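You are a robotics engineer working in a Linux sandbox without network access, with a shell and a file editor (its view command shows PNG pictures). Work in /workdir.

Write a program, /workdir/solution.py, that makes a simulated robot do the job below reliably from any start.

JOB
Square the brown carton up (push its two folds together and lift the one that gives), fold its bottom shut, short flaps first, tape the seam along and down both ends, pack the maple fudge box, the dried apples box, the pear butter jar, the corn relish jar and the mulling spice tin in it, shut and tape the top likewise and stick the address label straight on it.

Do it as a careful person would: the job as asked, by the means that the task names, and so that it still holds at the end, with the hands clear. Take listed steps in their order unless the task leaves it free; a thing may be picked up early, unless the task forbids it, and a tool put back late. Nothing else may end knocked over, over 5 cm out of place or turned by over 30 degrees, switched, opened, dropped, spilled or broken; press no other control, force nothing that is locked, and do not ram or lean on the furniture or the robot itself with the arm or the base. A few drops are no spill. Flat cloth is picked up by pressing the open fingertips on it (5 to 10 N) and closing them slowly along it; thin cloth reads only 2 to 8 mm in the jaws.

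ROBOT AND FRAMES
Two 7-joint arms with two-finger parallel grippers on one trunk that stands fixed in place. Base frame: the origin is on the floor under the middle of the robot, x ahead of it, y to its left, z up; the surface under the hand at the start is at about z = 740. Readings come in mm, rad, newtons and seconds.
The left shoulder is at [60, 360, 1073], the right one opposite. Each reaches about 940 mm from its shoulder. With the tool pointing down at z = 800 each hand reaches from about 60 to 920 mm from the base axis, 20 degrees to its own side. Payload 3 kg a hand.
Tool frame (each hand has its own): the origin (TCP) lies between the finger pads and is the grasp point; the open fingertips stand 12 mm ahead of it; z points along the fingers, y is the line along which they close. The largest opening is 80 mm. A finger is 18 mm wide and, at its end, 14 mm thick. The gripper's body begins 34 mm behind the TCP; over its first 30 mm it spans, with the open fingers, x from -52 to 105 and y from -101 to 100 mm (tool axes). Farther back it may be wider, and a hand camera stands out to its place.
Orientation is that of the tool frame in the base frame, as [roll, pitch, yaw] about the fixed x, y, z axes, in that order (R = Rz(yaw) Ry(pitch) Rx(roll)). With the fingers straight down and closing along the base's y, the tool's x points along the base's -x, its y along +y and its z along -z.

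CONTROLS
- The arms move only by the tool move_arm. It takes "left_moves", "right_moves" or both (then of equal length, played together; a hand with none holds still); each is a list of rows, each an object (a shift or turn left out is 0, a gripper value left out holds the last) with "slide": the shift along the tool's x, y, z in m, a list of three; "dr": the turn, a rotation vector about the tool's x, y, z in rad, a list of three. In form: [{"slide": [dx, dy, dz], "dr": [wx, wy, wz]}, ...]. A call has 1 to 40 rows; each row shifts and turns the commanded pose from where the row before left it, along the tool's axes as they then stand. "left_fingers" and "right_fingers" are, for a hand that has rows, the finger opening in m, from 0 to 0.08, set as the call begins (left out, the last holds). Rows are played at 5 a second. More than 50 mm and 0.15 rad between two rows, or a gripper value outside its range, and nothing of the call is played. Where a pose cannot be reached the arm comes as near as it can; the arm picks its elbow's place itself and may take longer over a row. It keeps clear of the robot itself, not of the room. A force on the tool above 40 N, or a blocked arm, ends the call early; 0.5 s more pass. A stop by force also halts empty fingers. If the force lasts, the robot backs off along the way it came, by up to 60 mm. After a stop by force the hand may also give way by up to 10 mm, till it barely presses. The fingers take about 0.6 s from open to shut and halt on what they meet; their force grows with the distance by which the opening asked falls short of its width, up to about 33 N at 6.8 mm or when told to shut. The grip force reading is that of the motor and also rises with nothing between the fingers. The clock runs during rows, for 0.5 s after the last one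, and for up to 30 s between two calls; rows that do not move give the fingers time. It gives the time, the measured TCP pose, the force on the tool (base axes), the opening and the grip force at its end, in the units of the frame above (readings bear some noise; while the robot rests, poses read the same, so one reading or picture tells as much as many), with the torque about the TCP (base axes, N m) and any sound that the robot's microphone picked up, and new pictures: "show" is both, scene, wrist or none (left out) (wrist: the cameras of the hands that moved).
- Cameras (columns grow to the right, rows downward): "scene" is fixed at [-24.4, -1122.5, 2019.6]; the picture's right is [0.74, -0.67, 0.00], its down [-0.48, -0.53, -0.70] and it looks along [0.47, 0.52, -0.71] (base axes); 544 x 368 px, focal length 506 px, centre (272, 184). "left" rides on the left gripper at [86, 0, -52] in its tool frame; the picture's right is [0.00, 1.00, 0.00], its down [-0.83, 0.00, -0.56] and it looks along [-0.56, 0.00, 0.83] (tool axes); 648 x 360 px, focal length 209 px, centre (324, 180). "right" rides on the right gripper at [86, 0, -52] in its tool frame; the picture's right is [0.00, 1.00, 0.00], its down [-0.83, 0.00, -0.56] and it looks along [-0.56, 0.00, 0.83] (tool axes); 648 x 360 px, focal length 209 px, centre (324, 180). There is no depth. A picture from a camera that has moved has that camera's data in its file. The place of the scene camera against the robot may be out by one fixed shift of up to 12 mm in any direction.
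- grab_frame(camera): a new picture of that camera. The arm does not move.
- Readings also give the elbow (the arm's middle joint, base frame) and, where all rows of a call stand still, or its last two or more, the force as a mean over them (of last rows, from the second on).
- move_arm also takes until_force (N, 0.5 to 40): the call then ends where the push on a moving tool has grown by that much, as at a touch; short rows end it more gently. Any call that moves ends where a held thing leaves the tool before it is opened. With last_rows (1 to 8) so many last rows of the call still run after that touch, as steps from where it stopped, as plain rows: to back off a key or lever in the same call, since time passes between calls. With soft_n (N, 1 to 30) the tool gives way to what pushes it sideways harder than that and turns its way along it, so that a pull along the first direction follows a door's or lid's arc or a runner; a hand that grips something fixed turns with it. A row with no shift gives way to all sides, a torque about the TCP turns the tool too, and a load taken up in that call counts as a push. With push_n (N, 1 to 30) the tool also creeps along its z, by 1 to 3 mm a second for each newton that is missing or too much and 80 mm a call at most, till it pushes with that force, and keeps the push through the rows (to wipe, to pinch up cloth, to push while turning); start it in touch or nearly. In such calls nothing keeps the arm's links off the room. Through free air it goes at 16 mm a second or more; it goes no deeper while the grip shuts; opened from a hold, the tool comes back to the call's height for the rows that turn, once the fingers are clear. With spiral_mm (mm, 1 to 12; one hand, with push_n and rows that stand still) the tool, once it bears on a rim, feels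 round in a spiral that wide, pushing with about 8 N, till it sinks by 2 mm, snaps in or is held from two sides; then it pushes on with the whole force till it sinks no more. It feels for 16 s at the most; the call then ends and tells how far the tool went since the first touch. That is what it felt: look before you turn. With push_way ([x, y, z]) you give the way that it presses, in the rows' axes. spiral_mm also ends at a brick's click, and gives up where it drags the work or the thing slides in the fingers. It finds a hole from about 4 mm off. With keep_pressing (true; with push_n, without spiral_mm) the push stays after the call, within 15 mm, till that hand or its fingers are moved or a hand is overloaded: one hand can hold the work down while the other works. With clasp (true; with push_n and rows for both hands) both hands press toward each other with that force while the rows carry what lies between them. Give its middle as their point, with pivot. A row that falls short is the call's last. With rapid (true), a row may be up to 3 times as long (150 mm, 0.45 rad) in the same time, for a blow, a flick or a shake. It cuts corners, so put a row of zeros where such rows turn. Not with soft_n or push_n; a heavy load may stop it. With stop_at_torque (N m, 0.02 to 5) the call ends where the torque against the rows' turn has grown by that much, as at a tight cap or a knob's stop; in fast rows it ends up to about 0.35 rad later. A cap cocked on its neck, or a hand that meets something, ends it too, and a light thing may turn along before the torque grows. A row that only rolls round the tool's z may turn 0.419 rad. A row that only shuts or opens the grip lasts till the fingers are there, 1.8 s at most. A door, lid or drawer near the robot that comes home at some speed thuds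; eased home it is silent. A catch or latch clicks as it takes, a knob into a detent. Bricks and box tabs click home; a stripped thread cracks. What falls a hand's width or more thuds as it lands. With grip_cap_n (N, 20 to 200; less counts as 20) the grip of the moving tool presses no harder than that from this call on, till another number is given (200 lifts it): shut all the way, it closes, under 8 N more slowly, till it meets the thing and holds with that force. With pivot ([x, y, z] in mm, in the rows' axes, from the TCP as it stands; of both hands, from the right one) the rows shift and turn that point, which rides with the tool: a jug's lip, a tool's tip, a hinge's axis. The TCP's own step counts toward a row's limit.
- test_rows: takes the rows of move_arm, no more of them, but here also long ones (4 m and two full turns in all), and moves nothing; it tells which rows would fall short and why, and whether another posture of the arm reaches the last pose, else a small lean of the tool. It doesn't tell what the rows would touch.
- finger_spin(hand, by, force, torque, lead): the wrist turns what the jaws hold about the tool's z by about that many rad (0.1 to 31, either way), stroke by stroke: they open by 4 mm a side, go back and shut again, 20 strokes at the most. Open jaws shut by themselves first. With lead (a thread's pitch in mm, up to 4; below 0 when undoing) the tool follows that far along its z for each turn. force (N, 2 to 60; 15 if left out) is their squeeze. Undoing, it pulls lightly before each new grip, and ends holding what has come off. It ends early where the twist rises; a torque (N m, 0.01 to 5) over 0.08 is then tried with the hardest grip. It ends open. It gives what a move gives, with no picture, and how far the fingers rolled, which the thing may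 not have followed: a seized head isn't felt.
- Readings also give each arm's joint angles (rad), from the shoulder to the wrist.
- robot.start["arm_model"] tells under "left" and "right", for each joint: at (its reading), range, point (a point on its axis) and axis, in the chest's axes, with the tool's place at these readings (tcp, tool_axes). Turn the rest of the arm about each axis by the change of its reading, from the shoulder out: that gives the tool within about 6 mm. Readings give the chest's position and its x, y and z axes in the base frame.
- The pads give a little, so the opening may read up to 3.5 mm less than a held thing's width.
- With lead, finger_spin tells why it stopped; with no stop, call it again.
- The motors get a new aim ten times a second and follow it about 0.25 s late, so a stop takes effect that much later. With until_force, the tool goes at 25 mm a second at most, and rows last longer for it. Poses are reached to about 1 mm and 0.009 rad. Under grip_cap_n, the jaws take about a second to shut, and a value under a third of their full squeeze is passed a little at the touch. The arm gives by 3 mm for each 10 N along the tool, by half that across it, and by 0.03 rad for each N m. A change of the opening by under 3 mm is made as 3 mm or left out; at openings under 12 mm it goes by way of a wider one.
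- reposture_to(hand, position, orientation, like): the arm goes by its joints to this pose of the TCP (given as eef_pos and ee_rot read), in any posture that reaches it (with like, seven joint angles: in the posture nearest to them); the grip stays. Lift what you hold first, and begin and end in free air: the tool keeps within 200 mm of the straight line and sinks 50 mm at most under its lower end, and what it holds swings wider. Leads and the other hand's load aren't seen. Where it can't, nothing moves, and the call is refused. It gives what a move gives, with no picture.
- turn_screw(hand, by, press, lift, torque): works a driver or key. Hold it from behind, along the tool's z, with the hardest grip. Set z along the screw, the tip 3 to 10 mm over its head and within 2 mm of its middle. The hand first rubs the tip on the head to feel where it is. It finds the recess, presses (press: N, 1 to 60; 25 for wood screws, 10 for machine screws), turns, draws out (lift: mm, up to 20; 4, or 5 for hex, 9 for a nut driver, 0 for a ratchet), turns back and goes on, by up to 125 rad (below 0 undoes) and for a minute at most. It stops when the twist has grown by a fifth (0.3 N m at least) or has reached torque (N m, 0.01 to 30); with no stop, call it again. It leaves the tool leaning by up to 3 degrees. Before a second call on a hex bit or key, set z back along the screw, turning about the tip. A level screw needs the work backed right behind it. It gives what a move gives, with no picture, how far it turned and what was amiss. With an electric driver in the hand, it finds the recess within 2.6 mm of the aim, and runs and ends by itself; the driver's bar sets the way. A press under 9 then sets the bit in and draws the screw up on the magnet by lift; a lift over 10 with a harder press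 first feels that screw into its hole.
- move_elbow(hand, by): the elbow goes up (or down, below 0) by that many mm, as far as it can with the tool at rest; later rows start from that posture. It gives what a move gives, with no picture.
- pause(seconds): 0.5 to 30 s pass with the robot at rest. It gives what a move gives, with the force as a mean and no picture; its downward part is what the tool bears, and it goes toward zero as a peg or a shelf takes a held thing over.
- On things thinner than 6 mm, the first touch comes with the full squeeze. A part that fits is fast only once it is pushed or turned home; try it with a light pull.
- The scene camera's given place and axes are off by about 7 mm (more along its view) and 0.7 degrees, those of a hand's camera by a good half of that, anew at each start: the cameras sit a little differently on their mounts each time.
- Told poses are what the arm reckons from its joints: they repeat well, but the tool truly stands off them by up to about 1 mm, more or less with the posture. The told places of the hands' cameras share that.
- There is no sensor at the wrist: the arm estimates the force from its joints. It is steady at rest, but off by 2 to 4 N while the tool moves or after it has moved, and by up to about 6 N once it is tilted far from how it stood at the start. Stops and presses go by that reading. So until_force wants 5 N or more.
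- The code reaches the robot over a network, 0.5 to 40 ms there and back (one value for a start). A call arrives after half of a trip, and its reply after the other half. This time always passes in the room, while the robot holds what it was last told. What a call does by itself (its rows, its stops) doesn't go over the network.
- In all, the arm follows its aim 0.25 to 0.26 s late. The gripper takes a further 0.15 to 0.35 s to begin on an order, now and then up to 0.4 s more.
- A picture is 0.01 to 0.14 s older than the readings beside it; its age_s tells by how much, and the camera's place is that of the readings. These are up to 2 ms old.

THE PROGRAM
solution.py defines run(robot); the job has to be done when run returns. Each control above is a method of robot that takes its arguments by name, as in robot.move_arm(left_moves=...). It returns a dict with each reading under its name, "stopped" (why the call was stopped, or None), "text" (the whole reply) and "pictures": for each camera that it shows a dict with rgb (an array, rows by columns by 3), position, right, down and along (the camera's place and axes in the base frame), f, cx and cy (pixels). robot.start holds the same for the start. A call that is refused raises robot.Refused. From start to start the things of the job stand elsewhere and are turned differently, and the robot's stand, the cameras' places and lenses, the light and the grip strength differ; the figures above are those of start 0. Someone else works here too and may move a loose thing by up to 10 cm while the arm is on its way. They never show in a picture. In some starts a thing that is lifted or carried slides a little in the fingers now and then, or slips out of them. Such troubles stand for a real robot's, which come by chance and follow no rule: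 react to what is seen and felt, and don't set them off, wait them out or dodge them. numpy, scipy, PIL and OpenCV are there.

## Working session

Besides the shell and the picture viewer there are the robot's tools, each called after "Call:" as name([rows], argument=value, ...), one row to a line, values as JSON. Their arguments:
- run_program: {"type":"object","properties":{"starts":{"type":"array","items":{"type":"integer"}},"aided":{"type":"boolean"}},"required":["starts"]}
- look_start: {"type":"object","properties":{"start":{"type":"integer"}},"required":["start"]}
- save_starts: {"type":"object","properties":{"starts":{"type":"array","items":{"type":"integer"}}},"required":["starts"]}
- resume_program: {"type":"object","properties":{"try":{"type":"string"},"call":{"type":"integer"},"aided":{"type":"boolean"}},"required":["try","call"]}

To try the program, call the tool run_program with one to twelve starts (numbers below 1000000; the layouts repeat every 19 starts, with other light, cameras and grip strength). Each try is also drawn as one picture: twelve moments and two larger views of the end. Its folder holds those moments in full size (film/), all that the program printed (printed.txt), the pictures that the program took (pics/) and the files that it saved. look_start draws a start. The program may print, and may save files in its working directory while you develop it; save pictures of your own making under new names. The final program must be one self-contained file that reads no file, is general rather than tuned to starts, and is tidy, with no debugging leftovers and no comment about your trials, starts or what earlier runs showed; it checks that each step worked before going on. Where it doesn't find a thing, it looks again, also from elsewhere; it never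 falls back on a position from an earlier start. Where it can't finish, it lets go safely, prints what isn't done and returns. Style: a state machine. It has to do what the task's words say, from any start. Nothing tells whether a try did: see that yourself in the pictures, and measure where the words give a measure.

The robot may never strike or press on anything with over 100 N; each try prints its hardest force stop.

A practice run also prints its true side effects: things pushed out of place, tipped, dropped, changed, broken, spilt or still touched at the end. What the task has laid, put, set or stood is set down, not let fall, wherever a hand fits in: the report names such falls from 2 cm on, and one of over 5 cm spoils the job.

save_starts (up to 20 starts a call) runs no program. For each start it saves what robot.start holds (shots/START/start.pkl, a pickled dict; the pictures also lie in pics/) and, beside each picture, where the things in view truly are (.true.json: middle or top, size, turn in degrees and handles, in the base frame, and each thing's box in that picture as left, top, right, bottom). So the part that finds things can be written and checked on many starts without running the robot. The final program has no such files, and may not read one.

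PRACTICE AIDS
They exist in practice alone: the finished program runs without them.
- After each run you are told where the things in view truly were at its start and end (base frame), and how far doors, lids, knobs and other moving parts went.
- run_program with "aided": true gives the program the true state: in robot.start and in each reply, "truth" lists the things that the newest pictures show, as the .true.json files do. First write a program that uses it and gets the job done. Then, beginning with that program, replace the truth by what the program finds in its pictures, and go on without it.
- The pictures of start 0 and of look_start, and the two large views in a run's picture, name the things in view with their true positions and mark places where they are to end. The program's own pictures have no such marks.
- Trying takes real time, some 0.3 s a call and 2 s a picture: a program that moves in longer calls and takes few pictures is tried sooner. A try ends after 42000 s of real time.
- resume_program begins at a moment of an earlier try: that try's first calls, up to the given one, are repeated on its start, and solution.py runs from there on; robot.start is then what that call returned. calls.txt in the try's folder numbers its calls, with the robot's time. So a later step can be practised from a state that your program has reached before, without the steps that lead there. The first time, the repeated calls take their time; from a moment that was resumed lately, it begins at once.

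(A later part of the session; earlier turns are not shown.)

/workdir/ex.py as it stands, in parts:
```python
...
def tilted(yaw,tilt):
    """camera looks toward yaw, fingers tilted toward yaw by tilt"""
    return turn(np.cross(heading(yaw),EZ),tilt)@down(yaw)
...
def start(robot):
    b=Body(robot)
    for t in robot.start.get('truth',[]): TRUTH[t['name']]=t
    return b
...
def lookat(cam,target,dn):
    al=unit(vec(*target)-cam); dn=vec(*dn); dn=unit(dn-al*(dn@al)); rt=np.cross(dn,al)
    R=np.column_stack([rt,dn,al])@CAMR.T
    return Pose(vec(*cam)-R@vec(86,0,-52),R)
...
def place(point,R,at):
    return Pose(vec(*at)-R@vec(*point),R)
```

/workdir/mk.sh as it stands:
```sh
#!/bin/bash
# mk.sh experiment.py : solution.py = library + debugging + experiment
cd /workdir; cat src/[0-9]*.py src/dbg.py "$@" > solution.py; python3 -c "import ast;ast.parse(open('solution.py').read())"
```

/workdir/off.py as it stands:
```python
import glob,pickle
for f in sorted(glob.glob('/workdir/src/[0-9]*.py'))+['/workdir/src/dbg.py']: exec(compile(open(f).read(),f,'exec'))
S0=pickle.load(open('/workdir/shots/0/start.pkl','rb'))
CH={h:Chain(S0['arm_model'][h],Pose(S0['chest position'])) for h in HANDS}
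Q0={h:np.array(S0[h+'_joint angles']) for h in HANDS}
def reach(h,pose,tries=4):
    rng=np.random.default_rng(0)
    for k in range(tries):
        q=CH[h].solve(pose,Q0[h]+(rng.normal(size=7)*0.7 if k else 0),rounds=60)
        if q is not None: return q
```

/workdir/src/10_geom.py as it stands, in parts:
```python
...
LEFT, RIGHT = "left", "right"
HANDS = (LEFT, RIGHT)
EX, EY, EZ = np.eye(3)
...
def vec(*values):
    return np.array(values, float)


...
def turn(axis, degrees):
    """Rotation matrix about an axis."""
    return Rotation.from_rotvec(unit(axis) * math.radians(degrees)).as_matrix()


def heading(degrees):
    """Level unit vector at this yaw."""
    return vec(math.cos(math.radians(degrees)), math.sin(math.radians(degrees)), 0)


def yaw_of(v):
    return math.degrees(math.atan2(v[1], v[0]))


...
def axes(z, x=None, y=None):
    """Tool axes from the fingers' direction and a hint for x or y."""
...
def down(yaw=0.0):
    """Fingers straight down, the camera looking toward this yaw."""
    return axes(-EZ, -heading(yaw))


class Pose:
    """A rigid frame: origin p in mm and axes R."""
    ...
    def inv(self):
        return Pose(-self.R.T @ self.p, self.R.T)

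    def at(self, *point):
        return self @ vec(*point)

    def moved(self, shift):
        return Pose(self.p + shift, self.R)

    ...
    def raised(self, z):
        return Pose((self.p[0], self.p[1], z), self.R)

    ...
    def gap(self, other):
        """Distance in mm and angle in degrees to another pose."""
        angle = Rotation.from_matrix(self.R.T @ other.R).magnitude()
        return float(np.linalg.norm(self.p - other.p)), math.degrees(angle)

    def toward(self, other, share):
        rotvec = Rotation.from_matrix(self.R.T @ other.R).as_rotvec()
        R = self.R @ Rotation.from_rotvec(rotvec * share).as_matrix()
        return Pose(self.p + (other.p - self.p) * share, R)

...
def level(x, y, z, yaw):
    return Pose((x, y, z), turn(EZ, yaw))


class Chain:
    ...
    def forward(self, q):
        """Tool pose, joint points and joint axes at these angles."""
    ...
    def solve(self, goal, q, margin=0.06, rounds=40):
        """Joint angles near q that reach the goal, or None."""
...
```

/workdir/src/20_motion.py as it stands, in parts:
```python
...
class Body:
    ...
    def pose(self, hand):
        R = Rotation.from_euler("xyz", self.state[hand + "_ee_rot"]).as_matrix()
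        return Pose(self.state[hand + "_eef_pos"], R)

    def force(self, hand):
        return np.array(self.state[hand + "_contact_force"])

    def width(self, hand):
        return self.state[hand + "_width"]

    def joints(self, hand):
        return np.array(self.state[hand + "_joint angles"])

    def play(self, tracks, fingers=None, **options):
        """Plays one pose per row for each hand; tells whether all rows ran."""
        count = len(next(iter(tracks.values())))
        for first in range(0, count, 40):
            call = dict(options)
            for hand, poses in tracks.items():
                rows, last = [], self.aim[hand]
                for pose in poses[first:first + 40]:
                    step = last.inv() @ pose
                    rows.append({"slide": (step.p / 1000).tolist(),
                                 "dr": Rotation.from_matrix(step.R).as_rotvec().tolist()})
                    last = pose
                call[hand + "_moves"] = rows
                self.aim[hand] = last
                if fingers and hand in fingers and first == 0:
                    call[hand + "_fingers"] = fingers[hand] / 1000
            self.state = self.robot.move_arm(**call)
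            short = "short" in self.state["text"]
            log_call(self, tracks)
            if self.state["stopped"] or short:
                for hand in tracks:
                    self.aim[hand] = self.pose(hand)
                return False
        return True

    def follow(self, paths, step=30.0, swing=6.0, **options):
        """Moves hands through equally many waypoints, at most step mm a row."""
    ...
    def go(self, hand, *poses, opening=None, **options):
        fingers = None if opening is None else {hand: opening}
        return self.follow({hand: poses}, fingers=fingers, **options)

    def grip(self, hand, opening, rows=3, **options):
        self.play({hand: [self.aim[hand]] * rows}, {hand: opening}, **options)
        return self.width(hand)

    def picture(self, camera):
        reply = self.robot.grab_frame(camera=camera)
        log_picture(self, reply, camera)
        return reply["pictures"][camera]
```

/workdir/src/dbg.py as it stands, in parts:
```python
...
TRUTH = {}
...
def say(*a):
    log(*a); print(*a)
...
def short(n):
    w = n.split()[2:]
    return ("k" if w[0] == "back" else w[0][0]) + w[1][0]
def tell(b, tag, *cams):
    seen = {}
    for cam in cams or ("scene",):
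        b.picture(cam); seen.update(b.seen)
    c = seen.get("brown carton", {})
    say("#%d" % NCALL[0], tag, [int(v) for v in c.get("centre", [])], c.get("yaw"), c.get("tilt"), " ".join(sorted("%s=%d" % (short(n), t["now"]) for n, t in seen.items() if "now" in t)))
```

Call:
resume_program(try="023_start9", call=47, aided=true)

```text
start 9: the program ran to its end; ended at 92 s after 15 calls; force stops 0; side effects: none; picture: runs/024_start9/film.png
truly, at the start (base frame, mm): brown carton middle [727.0, -182.0, 742.0], turned -106.0 degrees; maple fudge box middle [707.0, 4.0, 758.0], turned 53.0 degrees; brown carton inside top [680.0, -169.0, 818.0], turned -106.0 degrees; dried apples box middle [704.0, 121.0, 762.0], turned 91.0 degrees; pear butter jar middle [726.0, 271.0, 763.0], turned 123.0 degrees; corn relish jar middle [620.0, 98.0, 763.0], turned -109.0 degrees; mulling spice tin middle [610.0, 195.0, 760.0], turned 166.0 degrees; address label middle [881.0, 99.0, 815.0], turned -112.0 degrees; brown carton back bottom flap middle [596.0, -301.0, 751.0], turned to 0.0 degrees (shut 90.0, open 0.0); brown carton back wall middle [687.0, -327.0, 751.0], turned to 178.0 degrees (shut 90.0, open 0.0); brown carton front bottom flap middle [637.0, -157.0, 742.0], turned to 0.0 degrees (shut 90.0, open 0.0); brown carton back top flap middle [777.0, -352.0, 751.0], turned to 0.0 degrees (shut 90.0, open 0.0); brown carton left bottom flap middle [649.0, -129.0, 748.0], turned to 0.0 degrees (shut 90.0, open 0.0); brown carton left wall middle [735.0, -153.0, 748.0], turned to 2.0 degrees (shut 90.0, open 0.0); label feeder middle [905.0, 89.0, 777.0], turned -112.0 degrees; brown carton front top flap middle [818.0, -208.0, 742.0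], turned to 0.0 degrees (shut 90.0, open 0.0)
truly, at the end (base frame, mm): brown carton middle [645.0, -145.0, 742.0], turned -88.0 degrees; brown carton inside top [595.0, -147.0, 818.0], turned -88.0 degrees; dried apples box middle [790.0, 370.0, 762.0], turned 180.0 degrees; address label middle [881.0, 99.0, 815.0], turned -112.0 degrees; brown carton left wall middle [643.0, -108.0, 775.0], turned to 23.1 degrees (shut 90.0, open 0.0); brown carton left top flap middle [733.0, -105.0, 775.0], turned to -0.0 degrees (shut 90.0, open 0.0); brown carton left bottom flap middle [554.0, -111.0, 775.0], turned to 0.0 degrees (shut 90.0, open 0.0); brown carton front top flap middle [739.0, -142.0, 742.0], turned to 0.8 degrees (shut 90.0, open 0.0); brown carton front bottom flap middle [551.0, -148.0, 743.0], turned to 1.2 degrees (shut 90.0, open 0.0); brown carton back wall middle [649.0, -283.0, 805.0], turned to 156.9 degrees (shut 90.0, open 0.0); brown carton back bottom flap middle [556.0, -286.0, 804.0], turned to 0.1 degrees (shut 90.0, open 0.0); brown carton right wall middle [651.0, -320.0, 771.0], turned to 23.1 degrees (shut 90.0, open 0.0); brown carton back top flap middle [743.0, -279.0, 805.0], turned to 0.0 degrees (shut 90.0, open 0.0); brown carton right bottom flap middle [561.0, -323.0, 771.0], turned to -0.1 degrees (shut 90.0, open 0.0); brown carton right top flap middle [741.0, -316.0, 771.0], turned to -0.1 degrees (shut 90.0, open 0.0); label feeder middle [905.0, 89.0, 777.0], turned -112.0 degrees
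truly, parts that move: brown carton back bottom flap turns from 90 (shut) to 0 (open) degrees: 0 at the start, 0 to 0.1 on the way, 0.1 at the end; brown carton back wall turns from 90 (shut) to 0 (open) degrees: 178 at the start, 103.7 to 178 on the way, 156.9 at the end; brown carton front bottom flap turns from 90 (shut) to 0 (open) degrees: 0 at the start, 0 to 1.2 on the way, 1.2 at the end; brown carton back top flap turns from 90 (shut) to 0 (open) degrees: 0 at the start, 0 to 0 on the way, 0 at the end; brown carton left bottom flap turns from 90 (shut) to 0 (open) degrees: 0 at the start, 0 to 0 on the way, 0 at the end; brown carton left wall turns from 90 (shut) to 0 (open) degrees: 2 at the start, 2 to 76.3 on the way, 23.1 at the end; brown carton front top flap turns from 90 (shut) to 0 (open) degrees: 0 at the start, 0 to 0.8 on the way, 0.8 at the end; brown carton right wall turns from 90 (shut) to 0 (open) degrees: 2 at the start, 2 to 76.3 on the way, 23.1 at the end
30 [-113.6    2.9  745. ] [236.4   0.7 809.9] [1.4 7.1 2.3] [ -0.5 -12.    0.1]
#2  [642, -112, 753] -90.0 5 fb=0 ft=0 kb=0 kt=0 kw=164 lb=0 lt=0 lw=15 rb=0 rt=0 rw=15
45 [-111.7    2.4  747.1] [211.   -0.  841.3] [ 1.8  3.5 -0.9] [-0.9 -6.  -0.4]
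#4  [641, -114, 745] -90.0 1 fb=0 ft=0 kb=0 kt=0 kw=137 lb=0 lt=0 lw=43 rb=0 rt=0 rw=43
60 [-111.7    2.5  749.2] [180.3   0.4 865.4] [ 2.6  3.8 -1.4] [-0.5 -4.5 -0.4]
#6  [642, -114, 745] -89.0 2 fb=0 ft=0 kb=0 kt=0 kw=120 lb=0 lt=0 lw=60 rb=0 rt=0 rw=59
75 [-110.8    2.2  749.2] [143.7   0.2 879.7] [ 2.5  3.  -1.4] [-1.1 -3.   0.7]
#8  [641, -116, 746] -90.0 2 fb=0 ft=0 kb=0 kt=0 kw=103 lb=0 lt=0 lw=76 rb=0 rt=0 rw=76
#11 released [641, -116, 765] -89.0 8 fb=0 ft=0 kb=0 kt=0 kw=122 lb=0 lt=0 lw=57 rb=0 rt=0 rw=57
#13 released [645, -145, 742] -88.0 0 fb=1 ft=0 kb=0 kt=0 kw=156 lb=0 lt=0 lw=23 rb=0 rt=0 rw=23
#14 later [645, -145, 742] -88.0 0 fb=1 ft=0 kb=0 kt=0 kw=156 lb=0 lt=0 lw=23 rb=0 rt=0 rw=23
```

```bash
cd /workdir; cat >> off.py <<'EOF'
exec(open('/workdir/ex.py').read())
def trace(h,poses,q=None,show=True):
    q=Q0[h] if q is None else q
    last=CH[h].forward(q)[0]
    for P in poses:
        mm,dg=last.gap(P); n=max(1,int(max(mm/30,dg/6))+1)
        for i in range(n):
            r=CH[h].solve(last.toward(P,(i+1)/n),q)
            if r is None: print('fail',i,n,np.degrees(q).round()); return None
            q=r
        last=P
        if show: print(P.p.round(),np.degrees(q).round(),'elbow',CH[h].forward(q)[1][3].round(),'wrist',CH[h].forward(q)[1][5].round())
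    return q
EOF
cat > /tmp/t.py <<'EOF'
exec(open('/workdir/off.py').read())
print(np.degrees(CH[LEFT].low),np.degrees(CH[LEFT].high),np.degrees(CH[RIGHT].low),np.degrees(CH[RIGHT].high))
for hd in (0,-25):
  for sg in (1,-1):
    R=axes(heading(hd),sg*heading(hd-90))
    print(hd,sg); trace(LEFT,[Pose((500,0,900),down(-90*sg*-1*1)),Pose((480,-150,800),R),Pose((525,-170,742),R)])
EOF
python3 /tmp/t.py; grep -c . runs/024_start9/calls.txt
```

```text
[-164.  -99. -164.    6. -164.  -33. -209.] [164.  99. 164. 174. 164. 179. 119.] [-164.  -99. -164.    6. -164.  -33. -209.] [164.  99. 164. 174. 164. 179. 119.]
0 1
[500.   0. 900.] [ 77.  22. -38. 123.  20.  42. 115.] elbow [ 150.  198. 1342.] wrist [ 421.   38. 1107.]
fail 10 16 [126.  88. -65. 119.  78.  12. 116.]
0 -1
[500.   0. 900.] [ 20.  18.  19. 123.  -9.  40. -44.] elbow [ 212.  275. 1349.] wrist [ 438.   63. 1107.]
[ 480. -150.  800.] [  79.   53.  -14.  105. -105.   72.   71.] elbow [ 137.   69. 1199.] wrist [ 273. -122.  883.]
[ 525. -170.  742.] [  74.   66.  -14.   90. -105.   70.   70.] elbow [ 166.   56. 1129.] wrist [ 318. -140.  825.]
-25 1
[500.   0. 900.] [ 77.  22. -38. 123.  20.  42. 115.] elbow [ 150.  198. 1342.] wrist [ 421.   38. 1107.]
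fail 9 16 [ 92.  46. -35. 129.  35. -27. 116.]
-25 -1
[500.   0. 900.] [ 20.  18.  19. 123.  -9.  40. -44.] elbow [ 212.  275. 1349.] wrist [ 438.   63. 1107.]
[ 480. -150.  800.] [  77.   49.  -17.  116. -137.   69.   88.] elbow [ 147.   83. 1223.] wrist [294. -60. 888.]
[ 525. -170.  742.] [  73.   61.  -16.  101. -138.   67.   88.] elbow [ 176.   66. 1156.] wrist [339. -80. 830.]
62
```

```bash
cd /workdir; cat > e1.py <<'EOF'
def run(robot):
    b=start(robot); c=level(645,-145,0,-88); y=c.yaw; ax=c.R[:,1]
    R=lambda x,z,t=0: place((-9,0,12),tilted(y+180,t),c.at(x,0,z))
    P=lambda d,z: Pose(c.at(35,-131+d,z),axes(ax,-c.R[:,0]))
    b.go(LEFT,b.aim[LEFT].moved(vec(0,40,20)).raised(800),Pose((540,0,900),down(90)),Pose((480,-100,850),P(0,0).R),P(-30,742),opening=30)
    b.picture(LEFT); say(np.degrees(b.joints(LEFT)))
    b.go(LEFT,P(10,742),step=10); b.grip(LEFT,0); say(b.width(LEFT),b.force(LEFT))
    def arc(a,r=140): 
        t=math.radians(a); return R(105+150*math.cos(t)+3.5*math.sin(t) if a<90 else 105+r*math.cos(t)+3.5*math.sin(t), 743+(150*math.sin(t)-10 if a<90 else r*math.sin(t)-3.5*math.cos(t)))
    b.go(RIGHT,arc(23).moved(vec(0,-30,60)),arc(23).moved(vec(0,-15,0)))
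    for top in (100,120,135,150):
        b.go(RIGHT,*[arc(k) for k in np.arange(23 if top==100 else 40,top+1,5)],step=15); say(b.force(LEFT),b.force(RIGHT))
        tell(b,'top %d'%top,LEFT)
        b.go(RIGHT,*[arc(k) for k in np.arange(top,29,-5)],step=15)
        tell(b,'   back',LEFT)
    b.picture('scene')
EOF
./mk.sh ex.py e1.py
```

```text
(no output)
```

Call:
resume_program(try="024_start9", call=60, aided=true)

```text
start 9: the program ran to its end; ended at 133 s after 23 calls; force stops 2, the hardest at 59 N; side effects: parcel right is still touched; parcel front bottom is still touched; picture: runs/025_start9/film.png
truly, at the start (base frame, mm): brown carton middle [727.0, -182.0, 742.0], turned -106.0 degrees; maple fudge box middle [707.0, 4.0, 758.0], turned 53.0 degrees; brown carton inside top [680.0, -169.0, 818.0], turned -106.0 degrees; dried apples box middle [704.0, 121.0, 762.0], turned 91.0 degrees; pear butter jar middle [726.0, 271.0, 763.0], turned 123.0 degrees; corn relish jar middle [620.0, 98.0, 763.0], turned -109.0 degrees; mulling spice tin middle [610.0, 195.0, 760.0], turned 166.0 degrees; address label middle [881.0, 99.0, 815.0], turned -112.0 degrees; brown carton back bottom flap middle [596.0, -301.0, 751.0], turned to 0.0 degrees (shut 90.0, open 0.0); brown carton back wall middle [687.0, -327.0, 751.0], turned to 178.0 degrees (shut 90.0, open 0.0); brown carton front bottom flap middle [637.0, -157.0, 742.0], turned to 0.0 degrees (shut 90.0, open 0.0); brown carton back top flap middle [777.0, -352.0, 751.0], turned to 0.0 degrees (shut 90.0, open 0.0); brown carton left bottom flap middle [649.0, -129.0, 748.0], turned to 0.0 degrees (shut 90.0, open 0.0); brown carton left wall middle [735.0, -153.0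, 748.0], turned to 2.0 degrees (shut 90.0, open 0.0); label feeder middle [905.0, 89.0, 777.0], turned -112.0 degrees; brown carton front top flap middle [818.0, -208.0, 742.0], turned to 0.0 degrees (shut 90.0, open 0.0)
truly, at the end (base frame, mm): brown carton middle [646.0, -132.0, 742.0], turned -85.0 degrees; brown carton inside top [596.0, -137.0, 818.0], turned -85.0 degrees; address label middle [881.0, 99.0, 815.0], turned -112.0 degrees; brown carton front bottom flap middle [552.0, -141.0, 742.0], turned to 0.3 degrees (shut 90.0, open 0.0); brown carton right wall middle [650.0, -185.0, 798.0], turned to 135.0 degrees (shut 90.0, open 0.0); brown carton right bottom flap middle [561.0, -193.0, 798.0], turned to -0.1 degrees (shut 90.0, open 0.0); brown carton right top flap middle [740.0, -178.0, 798.0], turned to -0.1 degrees (shut 90.0, open 0.0); brown carton back wall middle [636.0, -27.0, 851.0], turned to 45.0 degrees (shut 90.0, open 0.0); brown carton back top flap middle [730.0, -18.0, 851.0], turned to 0.0 degrees (shut 90.0, open 0.0); brown carton back bottom flap middle [543.0, -35.0, 851.0], turned to 0.1 degrees (shut 90.0, open 0.0); brown carton left bottom flap middle [542.0, 19.0, 795.0], turned to 0.0 degrees (shut 90.0, open 0.0); label feeder middle [905.0, 89.0, 777.0], turned -112.0 degrees; red tape gun middle [765.0, -576.0, 769.0], turned 21.0 degrees
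truly, parts that move: brown carton back bottom flap turns from 90 (shut) to 0 (open) degrees: 0 at the start, 0 to 0.1 on the way, 0.1 at the end; brown carton back wall turns from 90 (shut) to 0 (open) degrees: 178 at the start, 45 to 178 on the way, 45 at the end; brown carton front bottom flap turns from 90 (shut) to 0 (open) degrees: 0 at the start, 0 to 1.2 on the way, 0.3 at the end; brown carton back top flap turns from 90 (shut) to 0 (open) degrees: 0 at the start, 0 to 0 on the way, 0 at the end; brown carton left bottom flap turns from 90 (shut) to 0 (open) degrees: 0 at the start, 0 to 0 on the way, 0 at the end; brown carton left wall turns from 90 (shut) to 0 (open) degrees: 2 at the start, 2 to 135 on the way, 135 at the end; brown carton front top flap turns from 90 (shut) to 0 (open) degrees: 0 at the start, 0 to 0.8 on the way, 0.8 at the end; brown carton right wall turns from 90 (shut) to 0 (open) degrees: 17.7 at the start, 15.4 to 135 on the way, 135 at the end
[ 92.6  71.  -30.9  89.7 -84.9  60.6  68.6]
3.2 [1.6 0.6 1.9]
[1.3 2.4 1.4] [-1.  -3.2 -0.7]
#8 top 100 [] None None fb=0 kb=0 kt=0 kw=82 lb=0 lt=0 lw=97 rb=0 rt=0 rw=97
#10    back [] None None fb=0 kb=0 kt=0 kw=140 lb=0 lt=0 lw=39 rb=0 rt=0 rw=39
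[1.2 2.  2.1] [ 0.1 -2.7 -0.1]
#12 top 120 [] None None fb=0 kb=0 kt=0 kw=60 lb=0 lt=0 lw=120 rb=0 rt=0 rw=120
#14    back [] None None fb=0 kb=0 kt=0 kw=121 lb=0 lt=0 lw=58 rb=0 rt=0 rw=58
[1.3 1.6 1.9] [-1.6 -2.9  2.9]
#16 top 135 [] None None fb=0 kb=0 kt=0 kw=45 lb=0 lt=0 lw=135 rb=0 rt=0 rw=135
#18    back [] None None fb=0 kb=0 kt=0 kw=104 lb=0 lt=0 lw=75 rb=0 rt=0 rw=75
  #19 t=132 R[ 650 -153  855] e[  5.6 -13.9  27. ]/1.3 F[-1.  -2.5  2.4] w60.0 stopped in row 24 (right hand): the force on the tool passed its limit at 59 N (the readings are from after the stop); the commanded pose is now the measured one
[-0.3  1.4  1.2] [-1.  -2.5  2.4]
#20 top 150 [] None None fb=0 kb=0 kt=0 kw=45 lb=0 lt=0 lw=135 rb=0 rt=0 rw=135
  #21 t=133 R[ 652 -152  855] e[ -1.7 238.1  34.7]/1.1 F[ 0.  -0.8  3.6] w60.0 stopped in row 4 (right hand): the force on the tool passed its limit at 54 N (the readings are from after the stop); the commanded pose is now the measured one
#22    back [] None None fb=0 kb=0 kt=0 kw=45 lb=0 lt=0 lw=135 rb=0 rt=0 rw=135
```

```bash
cd /workdir; sed -n 76,80p runs/025_start9/calls.txt; grep -n "#5 \|#4 \|#17 " runs/025_start9/log.txt | cut -c1-150; cat > e1.py <<'EOF'
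def run(robot):
    b=start(robot)
    b.go(RIGHT,b.aim[RIGHT].raised(950),Pose((600,-500,1000),down(90)))
    tell(b,'before',RIGHT,'scene')
    g=b.aim[LEFT]; say(g.p,g.R)
    hinge=g.R[:,0]*np.sign(g.R[1,0])
    P=lambda p,a: Pose(p,turn(hinge,a)@g.R)
    b.go(LEFT,P(g.p+vec(0,0,80),0),step=12); tell(b,'lifted',LEFT,RIGHT)
    b.go(LEFT,P((540,-150,950),45),P((560,-130,1030),90),step=15,swing=4); tell(b,'hanging',LEFT,RIGHT,'scene'); say(np.degrees(b.joints(LEFT)))
    b.go(LEFT,P((560,-130,1030),76),step=15,swing=4); tell(b,'hanging',LEFT,RIGHT)
EOF
./mk.sh ex.py e1.py
```

```text
76 121.5 s grab_frame
77 126.5 s move_arm
78 126.5 s grab_frame
79 131.9 s move_arm
80 131.9 s grab_frame
5:  #4 t=97 L[ 524 -183  743] e[-1.3  0.9  1. ]/0.5 F[1.4 0.6 1.9] w29.9 
6:  #5 t=99 L[ 524 -183  743] e[-1.3  1.1  0.7]/0.4 F[1.6 0.6 1.9] w3.2 
27:  #17 t=126 R[ 654 -390  820] e[-0.1  0.6 -0.3]/0.3 F[-1.3 -0.1  0.3] w60.0 
```

Call:
resume_program(try="025_start9", call=78, aided=true)

```text
start 9: the program ran to its end; ended at 138 s after 13 calls; force stops 0; side effects: parcel front bottom is still touched; picture: runs/026_start9/film.png
truly, at the start (base frame, mm): brown carton middle [727.0, -182.0, 742.0], turned -106.0 degrees; maple fudge box middle [707.0, 4.0, 758.0], turned 53.0 degrees; brown carton inside top [680.0, -169.0, 818.0], turned -106.0 degrees; dried apples box middle [704.0, 121.0, 762.0], turned 91.0 degrees; pear butter jar middle [726.0, 271.0, 763.0], turned 123.0 degrees; corn relish jar middle [620.0, 98.0, 763.0], turned -109.0 degrees; mulling spice tin middle [610.0, 195.0, 760.0], turned 166.0 degrees; address label middle [881.0, 99.0, 815.0], turned -112.0 degrees; brown carton back bottom flap middle [596.0, -301.0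, 751.0], turned to 0.0 degrees (shut 90.0, open 0.0); brown carton back wall middle [687.0, -327.0, 751.0], turned to 178.0 degrees (shut 90.0, open 0.0); brown carton front bottom flap middle [637.0, -157.0, 742.0], turned to 0.0 degrees (shut 90.0, open 0.0); brown carton back top flap middle [777.0, -352.0, 751.0], turned to 0.0 degrees (shut 90.0, open 0.0); brown carton left bottom flap middle [649.0, -129.0, 748.0], turned to 0.0 degrees (shut 90.0, open 0.0); brown carton left wall middle [735.0, -153.0, 748.0], turned to 2.0 degrees (shut 90.0, open 0.0); label feeder middle [905.0, 89.0, 777.0], turned -112.0 degrees; brown carton front top flap middle [818.0, -208.0, 742.0], turned to 0.0 degrees (shut 90.0, open 0.0)
truly, at the end (base frame, mm): brown carton middle [583.0, -93.0, 910.0], turned -88.0 degrees; brown carton inside top [650.0, -92.0, 972.0], turned -88.0 degrees; address label middle [881.0, 99.0, 815.0], turned -112.0 degrees; brown carton front bottom flap middle [565.0, -95.0, 1002.0], turned to -3.5 degrees (shut 90.0, open 0.0); brown carton right bottom flap middle [645.0, -219.0, 1010.0], turned to -0.1 degrees (shut 90.0, open 0.0); brown carton left bottom flap middle [638.0, -6.0, 1012.0], turned to 0.0 degrees (shut 90.0, open 0.0); brown carton back bottom flap middle [714.0, -130.0, 1027.0], turned to 0.1 degrees (shut 90.0, open 0.0); brown carton right wall middle [660.0, -218.0, 922.0], turned to 74.4 degrees (shut 90.0, open 0.0); brown carton left wall middle [653.0, -4.0, 924.0], turned to 74.4 degrees (shut 90.0, open 0.0); brown carton back wall middle [730.0, -128.0, 935.0], turned to 105.6 degrees (shut 90.0, open 0.0); brown carton front top flap middle [599.0, -92.0, 818.0], turned to 0.8 degrees (shut 90.0, open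 0.0); brown carton right top flap middle [675.0, -216.0, 833.0], turned to -0.1 degrees (shut 90.0, open 0.0); brown carton left top flap middle [668.0, -3.0, 835.0], turned to -0.0 degrees (shut 90.0, open 0.0); brown carton back top flap middle [746.0, -127.0, 842.0], turned to 0.0 degrees (shut 90.0, open 0.0); red tape gun middle [765.0, -576.0, 769.0], turned 21.0 degrees
truly, parts that move: brown carton back bottom flap turns from 90 (shut) to 0 (open) degrees: 0 at the start, 0 to 0.1 on the way, 0.1 at the end; brown carton back wall turns from 90 (shut) to 0 (open) degrees: 178 at the start, 45 to 178 on the way, 105.6 at the end; brown carton front bottom flap turns from 90 (shut) to 0 (open) degrees: 0 at the start, -3.5 to 1.2 on the way, -3.5 at the end; brown carton back top flap turns from 90 (shut) to 0 (open) degrees: 0 at the start, 0 to 0 on the way, 0 at the end; brown carton left bottom flap turns from 90 (shut) to 0 (open) degrees: 0 at the start, 0 to 0 on the way, 0 at the end; brown carton left wall turns from 90 (shut) to 0 (open) degrees: 2 at the start, 2 to 135 on the way, 74.4 at the end; brown carton front top flap turns from 90 (shut) to 0 (open) degrees: 0 at the start, 0 to 0.8 on the way, 0.8 at the end; brown carton left top flap turns from 90 (shut) to 0 (open) degrees: -0 at the start, -0 to -0 on the way, -0 at the end
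#3 before [644, -144, 742] -88.0 0 fb=0 kb=0 kt=0 kw=104 lb=0 lt=0 lw=75 rb=0 rt=0 rw=75
[ 523.8 -183.3  742.7] [[-0.  0.  1.]
 [ 1.  0.  0.]
 [-0.  1. -0.]]
#6 lifted [644, -144, 819] -88.0 3 fb=-1 kb=0 kt=0 kw=104 lb=0 lt=0 lw=75 rb=0 rt=0 rw=75
#10 hanging [554, -95, 908] -88.0 94 fb=-3 ft=0 kb=0 kt=0 kw=105 lb=0 lt=0 lw=74 rb=0 rt=0 rw=74
[ 42.9  29.1   1.9  83.7  -0.7  67.2 -43.6]
#13 hanging [583, -93, 910] -88.0 80 fb=-3 ft=0 kb=0 kt=0 kw=105 lb=0 lt=0 lw=74 rb=0 rt=0 rw=74
```

```bash
cd /workdir; cat > e1.py <<'EOF'
def where(tag):
    say('     ',' '.join('%s%s'%(short(n),np.array(t['pivot']).astype(int)) for n,t in TRUTH.items() if 'pivot' in t and 'bottom' in n))
def run(robot):
    b=start(robot)
    G=lambda z,t=3: Pose((656,-55,z),turn(EX,-t)@down(180))
    b.go(LEFT,Pose((580,-100,1030),b.aim[LEFT].R),G(1020),step=15,swing=5); 
    b.go(LEFT,G(997),G(991,0),step=4); tell(b,'down',LEFT,RIGHT); say(b.force(LEFT))
    b.grip(LEFT,30); b.go(LEFT,G(1060,0)); tell(b,'free',LEFT,RIGHT,'scene'); where('')
    b.go(LEFT,lookat((680,160,1120),(680,-130,900),(0,-1,0))); tell(b,'look',LEFT); where('')
EOF
./mk.sh ex.py e1.py; cat runs/026_start9/calls.txt | tail -4
```

```text
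88 136.8 s grab_frame
89 138.1 s move_arm
90 138.1 s grab_frame
91 138.2 s grab_frame
```

Call:
resume_program(try="026_start9", call=88, aided=true)

```text
start 9: the program ran to its end; ended at 151 s after 11 calls; force stops 0; side effects: none; picture: runs/027_start9/film.png
truly, at the start (base frame, mm): brown carton middle [727.0, -182.0, 742.0], turned -106.0 degrees; maple fudge box middle [707.0, 4.0, 758.0], turned 53.0 degrees; brown carton inside top [680.0, -169.0, 818.0], turned -106.0 degrees; dried apples box middle [704.0, 121.0, 762.0], turned 91.0 degrees; pear butter jar middle [726.0, 271.0, 763.0], turned 123.0 degrees; corn relish jar middle [620.0, 98.0, 763.0], turned -109.0 degrees; mulling spice tin middle [610.0, 195.0, 760.0], turned 166.0 degrees; address label middle [881.0, 99.0, 815.0], turned -112.0 degrees; brown carton back bottom flap middle [596.0, -301.0, 751.0], turned to 0.0 degrees (shut 90.0, open 0.0); brown carton back wall middle [687.0, -327.0, 751.0], turned to 178.0 degrees (shut 90.0, open 0.0); brown carton front bottom flap middle [637.0, -157.0, 742.0], turned to 0.0 degrees (shut 90.0, open 0.0); brown carton back top flap middle [777.0, -352.0, 751.0], turned to 0.0 degrees (shut 90.0, open 0.0); brown carton left bottom flap middle [649.0, -129.0, 748.0], turned to 0.0 degrees (shut 90.0, open 0.0); brown carton left wall middle [735.0, -153.0, 748.0], turned to 2.0 degrees (shut 90.0, open 0.0); label feeder middle [905.0, 89.0, 777.0], turned -112.0 degrees; brown carton front top flap middle [818.0, -208.0, 742.0], turned to 0.0 degrees (shut 90.0, open 0.0)
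truly, at the end (base frame, mm): brown carton middle [691.0, -56.0, 871.0], turned -180.0 degrees; address label middle [881.0, 99.0, 815.0], turned -112.0 degrees; brown carton front bottom flap middle [691.0, -56.0, 965.0], turned to -0.2 degrees (shut 90.0, open 0.0); brown carton left bottom flap middle [779.0, -131.0, 961.0], turned to 0.0 degrees (shut 90.0, open 0.0); brown carton right bottom flap middle [565.0, -131.0, 961.0], turned to -0.1 degrees (shut 90.0, open 0.0); brown carton back bottom flap middle [653.0, -205.0, 965.0], turned to 0.1 degrees (shut 90.0, open 0.0); red tape gun middle [765.0, -576.0, 769.0], turned 21.0 degrees; brown carton right wall middle [565.0, -131.0, 871.0], turned to 74.7 degrees (shut 90.0, open 0.0); brown carton back wall middle [653.0, -205.0, 871.0], turned to 105.3 degrees (shut 90.0, open 0.0); brown carton front top flap middle [691.0, -57.0, 778.0], turned to 0.8 degrees (shut 90.0, open 0.0); brown carton back top flap middle [653.0, -205.0, 778.0], turned to 0.1 degrees (shut 90.0, open 0.0); brown carton right top flap middle [565.0, -131.0, 782.0], turned to -0.1 degrees (shut 90.0, open 0.0); label feeder middle [905.0, 89.0, 777.0], turned -112.0 degrees
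truly, parts that move: brown carton back bottom flap turns from 90 (shut) to 0 (open) degrees: 0 at the start, 0 to 0.1 on the way, 0.1 at the end; brown carton back wall turns from 90 (shut) to 0 (open) degrees: 178 at the start, 104.1 to 178 on the way, 105.3 at the end; brown carton front bottom flap turns from 90 (shut) to 0 (open) degrees: 0 at the start, -3.5 to 0.3 on the way, -0.2 at the end; brown carton back top flap turns from 90 (shut) to 0 (open) degrees: 0 at the start, 0 to 0.1 on the way, 0.1 at the end; brown carton left bottom flap turns from 90 (shut) to 0 (open) degrees: 0 at the start, 0 to 0 on the way, 0 at the end; brown carton left wall turns from 90 (shut) to 0 (open) degrees: 2 at the start, 2 to 75.9 on the way, 74.7 at the end; brown carton front top flap turns from 90 (shut) to 0 (open) degrees: 0 at the start, 0 to 0.8 on the way, 0.8 at the end; brown carton right wall turns from 90 (shut) to 0 (open) degrees: 75.9 at the start, 74.4 to 75.9 on the way, 74.7 at the end
#4 down [691, -56, 872] -180.0 90 fb=0 ft=0 kb=0 kw=105 lb=0 lt=0 lw=74 rb=0 rt=0 rw=74
[ 1.8 -2.   5.3]
#9 free [691, -56, 871] -180.0 90 fb=0 ft=0 kb=0 kw=105 lb=0 lw=74 rb=0 rt=0 rw=74
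      fb[691 -56 927] rb[ 565 -131  923] lb[ 779 -131  923] kb[ 653 -205  927]
#11 look [691, -56, 871] -180.0 90 fb=0 ft=0 kb=0 kt=0 kw=105 lb=0 rb=0 rt=0 rw=74
      fb[691 -56 927] rb[ 565 -131  923] lb[ 779 -131  923] kb[ 653 -205  927]
```

```bash
cd /workdir; cat >> ex.py <<'EOF'
def where(tag=''):
    say('     ',' '.join('%s%s'%(short(n),np.array(t['pivot']).astype(int)) for n,t in TRUTH.items() if 'pivot' in t and 'bottom' in n))
EOF
cat > e1.py <<'EOF'
def run(robot):
    b=start(robot)
    H=vec(565,-131,923); n=vec(1,0,0); R=tilted(-90,-25)
    T=lambda d,z: place((0,0,12),R,H+n*d+vec(0,22,z+4))
    b.go(RIGHT,T(-40,120),T(-30,55),opening=0); b.picture(LEFT)
    for a in (15,30,45,60,75,90):
        t=math.radians(a); b.go(RIGHT,T(55*math.sin(t)-14+6,55*math.cos(t)+2*math.sin(t)),step=6); tell(b,'a=%d'%a,LEFT); say('    ',b.force(RIGHT)); where()
    for d,z in ((44,-12),(42,-24)):
        b.go(RIGHT,T(d,z),step=6); tell(b,'z=%d'%z,LEFT); say('    ',b.force(RIGHT)); where()
    b.go(RIGHT,T(42,120),step=15); tell(b,'off',LEFT,RIGHT); where()
EOF
./mk.sh ex.py e1.py; cat runs/027_start9/calls.txt | tail -1
```

```text
99 151.2 s grab_frame
```

Call:
resume_program(try="027_start9", call=99, aided=true)

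```text
start 9: the program ran to its end; ended at 171 s after 21 calls; force stops 1, the hardest at 48 N; side effects: none; picture: runs/028_start9/film.png
truly, at the start (base frame, mm): brown carton middle [727.0, -182.0, 742.0], turned -106.0 degrees; maple fudge box middle [707.0, 4.0, 758.0], turned 53.0 degrees; brown carton inside top [680.0, -169.0, 818.0], turned -106.0 degrees; dried apples box middle [704.0, 121.0, 762.0], turned 91.0 degrees; pear butter jar middle [726.0, 271.0, 763.0], turned 123.0 degrees; corn relish jar middle [620.0, 98.0, 763.0], turned -109.0 degrees; mulling spice tin middle [610.0, 195.0, 760.0], turned 166.0 degrees; address label middle [881.0, 99.0, 815.0], turned -112.0 degrees; brown carton back bottom flap middle [596.0, -301.0, 751.0], turned to 0.0 degrees (shut 90.0, open 0.0); brown carton back wall middle [687.0, -327.0, 751.0], turned to 178.0 degrees (shut 90.0, open 0.0); brown carton front bottom flap middle [637.0, -157.0, 742.0], turned to 0.0 degrees (shut 90.0, open 0.0); brown carton back top flap middle [777.0, -352.0, 751.0], turned to 0.0 degrees (shut 90.0, open 0.0); brown carton left bottom flap middle [649.0, -129.0, 748.0], turned to 0.0 degrees (shut 90.0, open 0.0); brown carton left wall middle [735.0, -153.0, 748.0], turned to 2.0 degrees (shut 90.0, open 0.0); label feeder middle [905.0, 89.0, 777.0], turned -112.0 degrees; brown carton front top flap middle [818.0, -208.0, 742.0], turned to 0.0 degrees (shut 90.0, open 0.0)
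truly, at the end (base frame, mm): brown carton middle [732.0, -83.0, 871.0], turned 166.0 degrees; maple fudge box middle [690.0, 370.0, 758.0], turned 0.0 degrees; brown carton inside top [714.0, -158.0, 921.0], turned 166.0 degrees; dried apples box middle [790.0, 370.0, 762.0], turned 180.0 degrees; pear butter jar middle [726.0, 271.0, 763.0], turned 123.0 degrees; corn relish jar middle [601.0, 371.0, 763.0], turned -89.0 degrees; mulling spice tin middle [610.0, 195.0, 760.0], turned 166.0 degrees; address label middle [881.0, 99.0, 815.0], turned -112.0 degrees; brown carton right bottom flap middle [633.0, -140.0, 948.0], turned to 49.4 degrees (shut 90.0, open 0.0); brown carton front bottom flap middle [732.0, -83.0, 965.0], turned to -0.2 degrees (shut 90.0, open 0.0); brown carton back bottom flap middle [685.0, -231.0, 965.0], turned to -1.5 degrees (shut 90.0, open 0.0); brown carton right wall middle [605.0, -131.0, 871.0], turned to 85.9 degrees (shut 90.0, open 0.0); brown carton back wall middle [686.0, -230.0, 871.0], turned to 94.1 degrees (shut 90.0, open 0.0); brown carton left bottom flap middle [813.0, -182.0, 961.0], turned to -0.3 degrees (shut 90.0, open 0.0); brown carton right top flap middle [605.0, -131.0, 782.0], turned to 0.1 degrees (shut 90.0, open 0.0); brown carton left wall middle [813.0, -182.0, 871.0], turned to 85.9 degrees (shut 90.0, open 0.0)
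truly, parts that move: brown carton back bottom flap turns from 90 (shut) to 0 (open) degrees: 0 at the start, -6.8 to 0.1 on the way, -1.5 at the end; brown carton back wall turns from 90 (shut) to 0 (open) degrees: 178 at the start, 92.5 to 178 on the way, 94.1 at the end; brown carton front bottom flap turns from 90 (shut) to 0 (open) degrees: 0 at the start, -3.5 to 0 on the way, -0.2 at the end; brown carton back top flap turns from 90 (shut) to 0 (open) degrees: 0 at the start, -3 to 1.3 on the way, 1.3 at the end; brown carton left bottom flap turns from 90 (shut) to 0 (open) degrees: 0 at the start, -0.3 to 0 on the way, -0.3 at the end; brown carton left wall turns from 90 (shut) to 0 (open) degrees: 2 at the start, 2 to 85.9 on the way, 85.9 at the end; brown carton front top flap turns from 90 (shut) to 0 (open) degrees: 0 at the start, 0 to 3.1 on the way, 0.5 at the end; brown carton right bottom flap turns from 90 (shut) to 0 (open) degrees: -0.1 at the start, -0.1 to 93.2 on the way, 49.4 at the end
#4 a=15 [715, -58, 871] -180.0 90 fb=0 ft=0 kb=0 kt=0 kw=106 lb=0 rb=2 rt=0 rw=73
     [-3.6 -0.4 -0.1]
      fb[715 -58 927] lb[ 801 -132  923] rb[ 588 -132  923] kb[ 674 -206  927]
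#6 a=30 [730, -60, 871] -179.0 90 fb=0 ft=1 kb=0 kt=0 kw=107 lb=0 rb=3 rt=0 rw=72
     [-1.9 -0.2  1.6]
      fb[730 -60 927] lb[ 815 -133  923] rb[ 602 -134  923] kb[ 687 -208  927]
#8 a=45 [729, -58, 871] -179.0 90 fb=0 ft=2 kb=-1 kt=-1 kw=107 lb=0 rb=12 rt=0 rw=72
     [-2.4 -2.3 16.2]
      fb[729 -58 927] lb[ 815 -131  923] rb[ 602 -132  923] kb[ 687 -205  927]
#10 a=60 [734, -59, 872] -180.0 90 fb=0 ft=2 kb=-3 kt=-1 kw=106 lb=0 rb=20 rt=0 rw=73
     [-0.9 -0.6 12.6]
      fb[734 -59 928] lb[ 820 -133  924] rb[ 607 -133  923] kb[ 693 -207  928]
#12 a=75 [732, -57, 873] -180.0 90 fb=0 ft=3 kb=-6 kt=-3 kw=106 lb=0 rb=30 rt=0 rw=73
     [ 0.3 -0.5 27.3]
      fb[731 -57 929] lb[ 817 -131  927] rb[ 604 -130  923] kb[ 690 -205  929]
#14 a=90 [736, -78, 873] 169.0 90 fb=0 ft=0 kb=-4 kt=1 kw=96 lb=0 rb=49 rt=0 rw=83
     [ 0.6  0.4 20.2]
      fb[736 -78 928] lb[ 818 -171  926] rb[ 608 -132  923] kb[ 691 -225  928]
#16 z=-12 [728, -83, 878] 166.0 90 fb=0 ft=0 kb=-1 kt=1 kw=92 lb=0 rb=93 rt=0 rw=87
     [-0.6  2.3 27.8]
      fb[724 -82 933] lb[ 805 -182  937] rb[ 599 -129  922] kb[ 679 -229  933]
  #17 t=169 R[ 609 -114  941] e[ 1.9 -0.2 27.3]/1.3 F[1.2 1.5 8. ] w10.2 stopped in row 3 (right hand): the force on the tool passed its limit at 48 N (the readings are from after the stop); the commanded pose is now the measured one
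#18 z=-24 [733, -83, 874] 166.0 90 fb=0 ft=1 kb=-1 kt=0 kw=92 lb=0 rb=81 rt=0 rw=87
     [1.2 1.5 8. ]
      fb[731 -83 930] lb[ 813 -183  929] rb[ 606 -130  923] kb[ 687 -230  930]
#21 off [732, -83, 871] 166.0 90 fb=0 ft=0 kb=-1 kt=1 kw=94 lb=0 lt=0 lw=85 rb=49 rt=0 rw=85
      fb[732 -83 927] lb[ 813 -182  923] rb[ 605 -131  923] kb[ 686 -230  927]
```

```bash
cd /workdir; cat > fake.py <<'EOF'
"""offline stand-in for the robot: traces the rows by IK, tells reach and clearances"""
exec(open('/workdir/off.py').read())
import itertools
def _parts(w):
    h=w/2
    return [((-10,h,-12),(10,h+15,12)),((-10,-h-15,-12),(10,-h,12)),((-10,h,-37),(10,h+26,-12)),((-10,-h-26,-37),(10,-h,-12)),
      ((-17,-102,-58),(17,102,-37)),((-25,-102,-80),(25,102,-58)),((-31,-102,-102),(31,102,-80)),((-52,-15,-82),(-28,15,-48)),((75,-16,-88),(112,16,-52)),((30,-16,-106),(100,16,-80))]
PN=['tip','tip','fing','fing','body1','body2','body3','black','cam','bracket']
def _pts(lo,hi,s=9):
    ax=[np.linspace(a,b,max(2,int((b-a)/s)+1)) for a,b in zip(lo,hi)]
    g=np.array(list(itertools.product(*ax))); on=((g==lo)|(g==hi)).any(1); return g[on]
_C={}
def hand_pts(w):
    w=round(w)
    if w not in _C:
        ps=[_pts(np.array(a,float),np.array(b,float)) for a,b in _parts(w)]
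        _C[w]=(np.vstack(ps),np.concatenate([[n]*len(p) for n,p in zip(PN,ps)]))
    return _C[w]
def boxd(P,lo,hi):
    d=np.maximum(np.array(lo)-P,P-np.array(hi)); return np.linalg.norm(np.maximum(d,0),axis=1)+np.minimum(d.max(1),0)
def balls(h,q):
    T,pt,ax=CH[h].forward(q); out=[]
    for z in (-140,-170,-205,-235): out.append((T.at(0,0,z),46 if z>-150 else 52,'wrist'))
    out.append((pt[5],62,'j6'))
    el=pt[3]
    for s in np.linspace(0.15,1,7): out.append((pt[5]+(el-pt[5])*s,58+12*s,'fore'))
    for s in np.linspace(0.2,1,4): out.append((el+(pt[0]-el)*s,72,'upper'))
    return out
class Fake:
    Refused=Exception
    def __init__(s,q=None,w=(80,80)):
        s.q=dict(q or Q0); s.w=dict(zip(HANDS,w)); s.cmd={h:CH[h].forward(s.q[h])[0] for h in HANDS}; s.n=0; s.t=0
        s.obst={}; s.held={}; s.tag=''; s.limit=12
        s.start=dict(s.reply(),arm_model=S0['arm_model']); s.start['chest position']=S0['chest position']
    def reply(s):
        r={'stopped':None,'text':'','time_s':s.t,'pictures':{c:None for c in ('left','right','scene')}}
        for h in HANDS:
            r[h+'_eef_pos']=s.cmd[h].p; r[h+'_ee_rot']=Rotation.from_matrix(s.cmd[h].R).as_euler('xyz'); r[h+'_contact_force']=np.zeros(3); r[h+'_width']=s.w[h]; r[h+'_joint angles']=s.q[h]
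        return r
    def check(s,worst):
        def note(k,d): worst[k]=min(worst.get(k,1e9),d)
        W={}; Bl={h:balls(h,s.q[h]) for h in HANDS}
        for h in HANDS:
            p,n=hand_pts(s.w[h]); 
            if h in s.held: p=np.vstack([p,s.held[h]]); n=np.concatenate([n,['held']*len(s.held[h])])
            W[h]=(s.cmd[h]@p,n)
        for h,o in ((LEFT,RIGHT),(RIGHT,LEFT)):
            P,n=W[h]; Q=s.cmd[o].inv()@P
            if np.linalg.norm(s.cmd[h].p-s.cmd[o].p)<600:
                for (lo,hi),m in zip(_parts(s.w[o]),PN):
                    d=boxd(Q,lo,hi); i=d.argmin(); note('%s%s-%s%s'%(h[0].upper(),n[i],o[0].upper(),m),d[i])
            for c,r,m in Bl[o]:
                d=np.linalg.norm(P-c,axis=1)-r; i=d.argmin(); note('%s%s-%s%s'%(h[0].upper(),n[i],o[0].upper(),m),d[i])
            for name,(F,lo,hi) in s.obst.items():
                k=~np.isin(n,['tip']); d=boxd(F.inv()@P[k],lo,hi); i=d.argmin(); note('%s%s-%s'%(h[0].upper(),n[k][i],name),d[i])
                for c,r,m in Bl[h]: note('%s%s-%s'%(h[0].upper(),m,name),boxd((F.inv()@c)[None],lo,hi)[0]-r)
        for c,r,m in Bl[LEFT]:
            for c2,r2,m2 in Bl[RIGHT]: note('L%s-R%s'%(m,m2),np.linalg.norm(c-c2)-r-r2)
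    def move_arm(s,**k):
        s.n+=1; worst={}; fails=[]
        n=len(k.get('left_moves') or k.get('right_moves'))
        for h in HANDS:
            if h+'_fingers' in k: s.w[h]=k[h+'_fingers']*1000
        for i in range(n):
            for h in HANDS:
                if h+'_moves' in k:
                    r=k[h+'_moves'][i]; s.cmd[h]=s.cmd[h]@Pose(np.array(r['slide'])*1000,Rotation.from_rotvec(r['dr']).as_matrix())
                    q=CH[h].solve(s.cmd[h],s.q[h])
                    if q is None: fails.append(h[0].upper()+str(i))
                    else: s.q[h]=q
            s.check(worst)
        s.t+=n*0.2+0.5
        bad=sorted((d,k) for k,d in worst.items() if d<s.limit)[:5]
        print(s.n,s.tag,' '.join('%s%s'%(h[0].upper(),np.degrees(s.q[h]).round().astype(int).tolist()) for h in HANDS if h+'_moves' in k).replace(', ',' '),('UNREACH %s..%s/%d'%(fails[0],fails[-1],n)) if fails else '',' '.join('%s:%d'%(k,d) for d,k in bad))
        return s.reply()
    def grab_frame(s,camera): return s.reply()
    def pause(s,seconds): return s.reply()
def log_call(*a): pass
def log_picture(*a): pass
def tell(*a): pass
def where(*a): pass
def say(*a): pass
TABLE=(Pose(),(540,-1000,700),(1200,450,740))
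EOF
cat >> ex.py <<'EOF'
def leaning(inward,tilt,roll=0):
    """fingers pointing down and toward inward, camera below/outside; roll turns about the fingers"""
    return tilted(yaw_of(inward),tilt)@turn(EZ,roll)
TIP=(0,0,4)
def short_pose(B,top,end,d,h,tilt=55):
    return place(TIP,leaning(-end*B.R[:,0],tilt),B.at(end*(106.75-d),0,top-4+h))
EOF
cat > e1.py <<'EOF'
B=level(645,-110,740,125); top=186.5
def stand(b):
    G=lambda z,t=3: Pose(B.at(19-36,74,z),turn(B.R[:,0],t)@down(yaw_of(B.R[:,0])+180-2))
    b.go(LEFT,G(285),step=15,swing=5); b.go(LEFT,G(258),G(251,0),step=4)
    b.grip(LEFT,30); b.go(LEFT,G(330,0))
def shorts(b,path):
    b.follow({LEFT:[short_pose(B,top,1,*p) for p in path],RIGHT:[short_pose(B,top,-1,*p) for p in path]},step=8)
def run(robot):
    b=start(robot)
    stand(b)
    b.follow({LEFT:[short_pose(B,top,1,-60,130,20),short_pose(B,top,1,-40,55)],RIGHT:[short_pose(B,top,-1,-60,130,20),short_pose(B,top,-1,-40,55)]},fingers={LEFT:40,RIGHT:40})
    tell(b,'ready',LEFT,RIGHT,'scene'); where()
    for p in ((-10,55),(10,53),(22,46),(24,30),(24,15),(24,3)):
        shorts(b,[p]); tell(b,p,'scene'); say('    ',B.R.T@b.force(LEFT),B.R.T@b.force(RIGHT))
    where()
    shorts(b,[(24,30),(-30,70)]); tell(b,'off','scene',LEFT); where()
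EOF
cat > /tmp/t.py <<'EOF'
exec(open('/workdir/fake.py').read()); exec(open('/workdir/e1.py').read())
qr=trace(RIGHT,[Pose((600,-500,1000),down(90))])
f=Fake({LEFT:np.radians([42.9,29.1,1.9,83.7,-0.7,67.2,-43.6]),RIGHT:qr},(3,60)); f.obst={'table':TABLE}
b=start(f); stand(b)
f.obst['flapR']=(B,(-102,73,186),(102,77,261)); f.obst['flapL']=(B,(-102,-77,186),(102,-73,261)); f.obst['box']=(B,(-108,-78,0),(108,78,186))
stand=lambda b:0
run(f) if not f.start.update(f.reply()) else 0
EOF
python3 /tmp/t.py
```

```text
[ 600. -500. 1000.] [ -12.    6.   -3.  122.    0.   52. -105.] elbow [ 173. -388. 1378.] wrist [ 515. -478. 1207.]
1  L[45 42 -2 64 4 75 -15]  
2  L[47 42 -3 68 2 70 -13]  
3  L[47 42 -3 68 2 70 -13]  
4  L[46 41 -3 58 2 81 -13]  
5  L[34 10 2 126 122 18 -135] R[-12 55 19 56 30 102 -124]  
6  L[35 14 3 121 121 16 -133] R[-12 50 19 66 31 97 -125]  
7  L[36 17 3 117 120 15 -131] R[-11 47 20 71 32 94 -125]  
8  L[36 19 3 114 121 15 -132] R[-11 46 20 74 32 92 -126]  Rbody1-flapR:8 Lbody1-flapL:8 Rbody1-flapL:8 Lbody1-flapR:8
9  L[37 21 2 114 124 15 -135] R[-11 47 20 75 32 91 -127]  Rbody1-flapL:4 Rbody1-flapR:4 Lbody1-flapL:4 Lbody1-flapR:4
10  L[37 23 2 113 126 16 -138] R[-10 48 19 75 32 90 -128]  Rbody1-flapL:4 Rbody1-flapR:4 Lbody1-flapL:4 Lbody1-flapR:4
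11  L[37 24 1 113 128 17 -140] R[-10 49 19 75 32 89 -128]  Lfing-box:0 Rfing-box:0 Rbody1-flapL:4 Rbody1-flapR:4 Lbody1-flapL:4
12  L[34 10 3 125 119 16 -131] R[-12 52 19 59 31 101 -123]  Rbody1-flapL:4 Rbody1-flapR:4 Lbody1-flapL:4 Lbody1-flapR:4 Lfing-box:7
```

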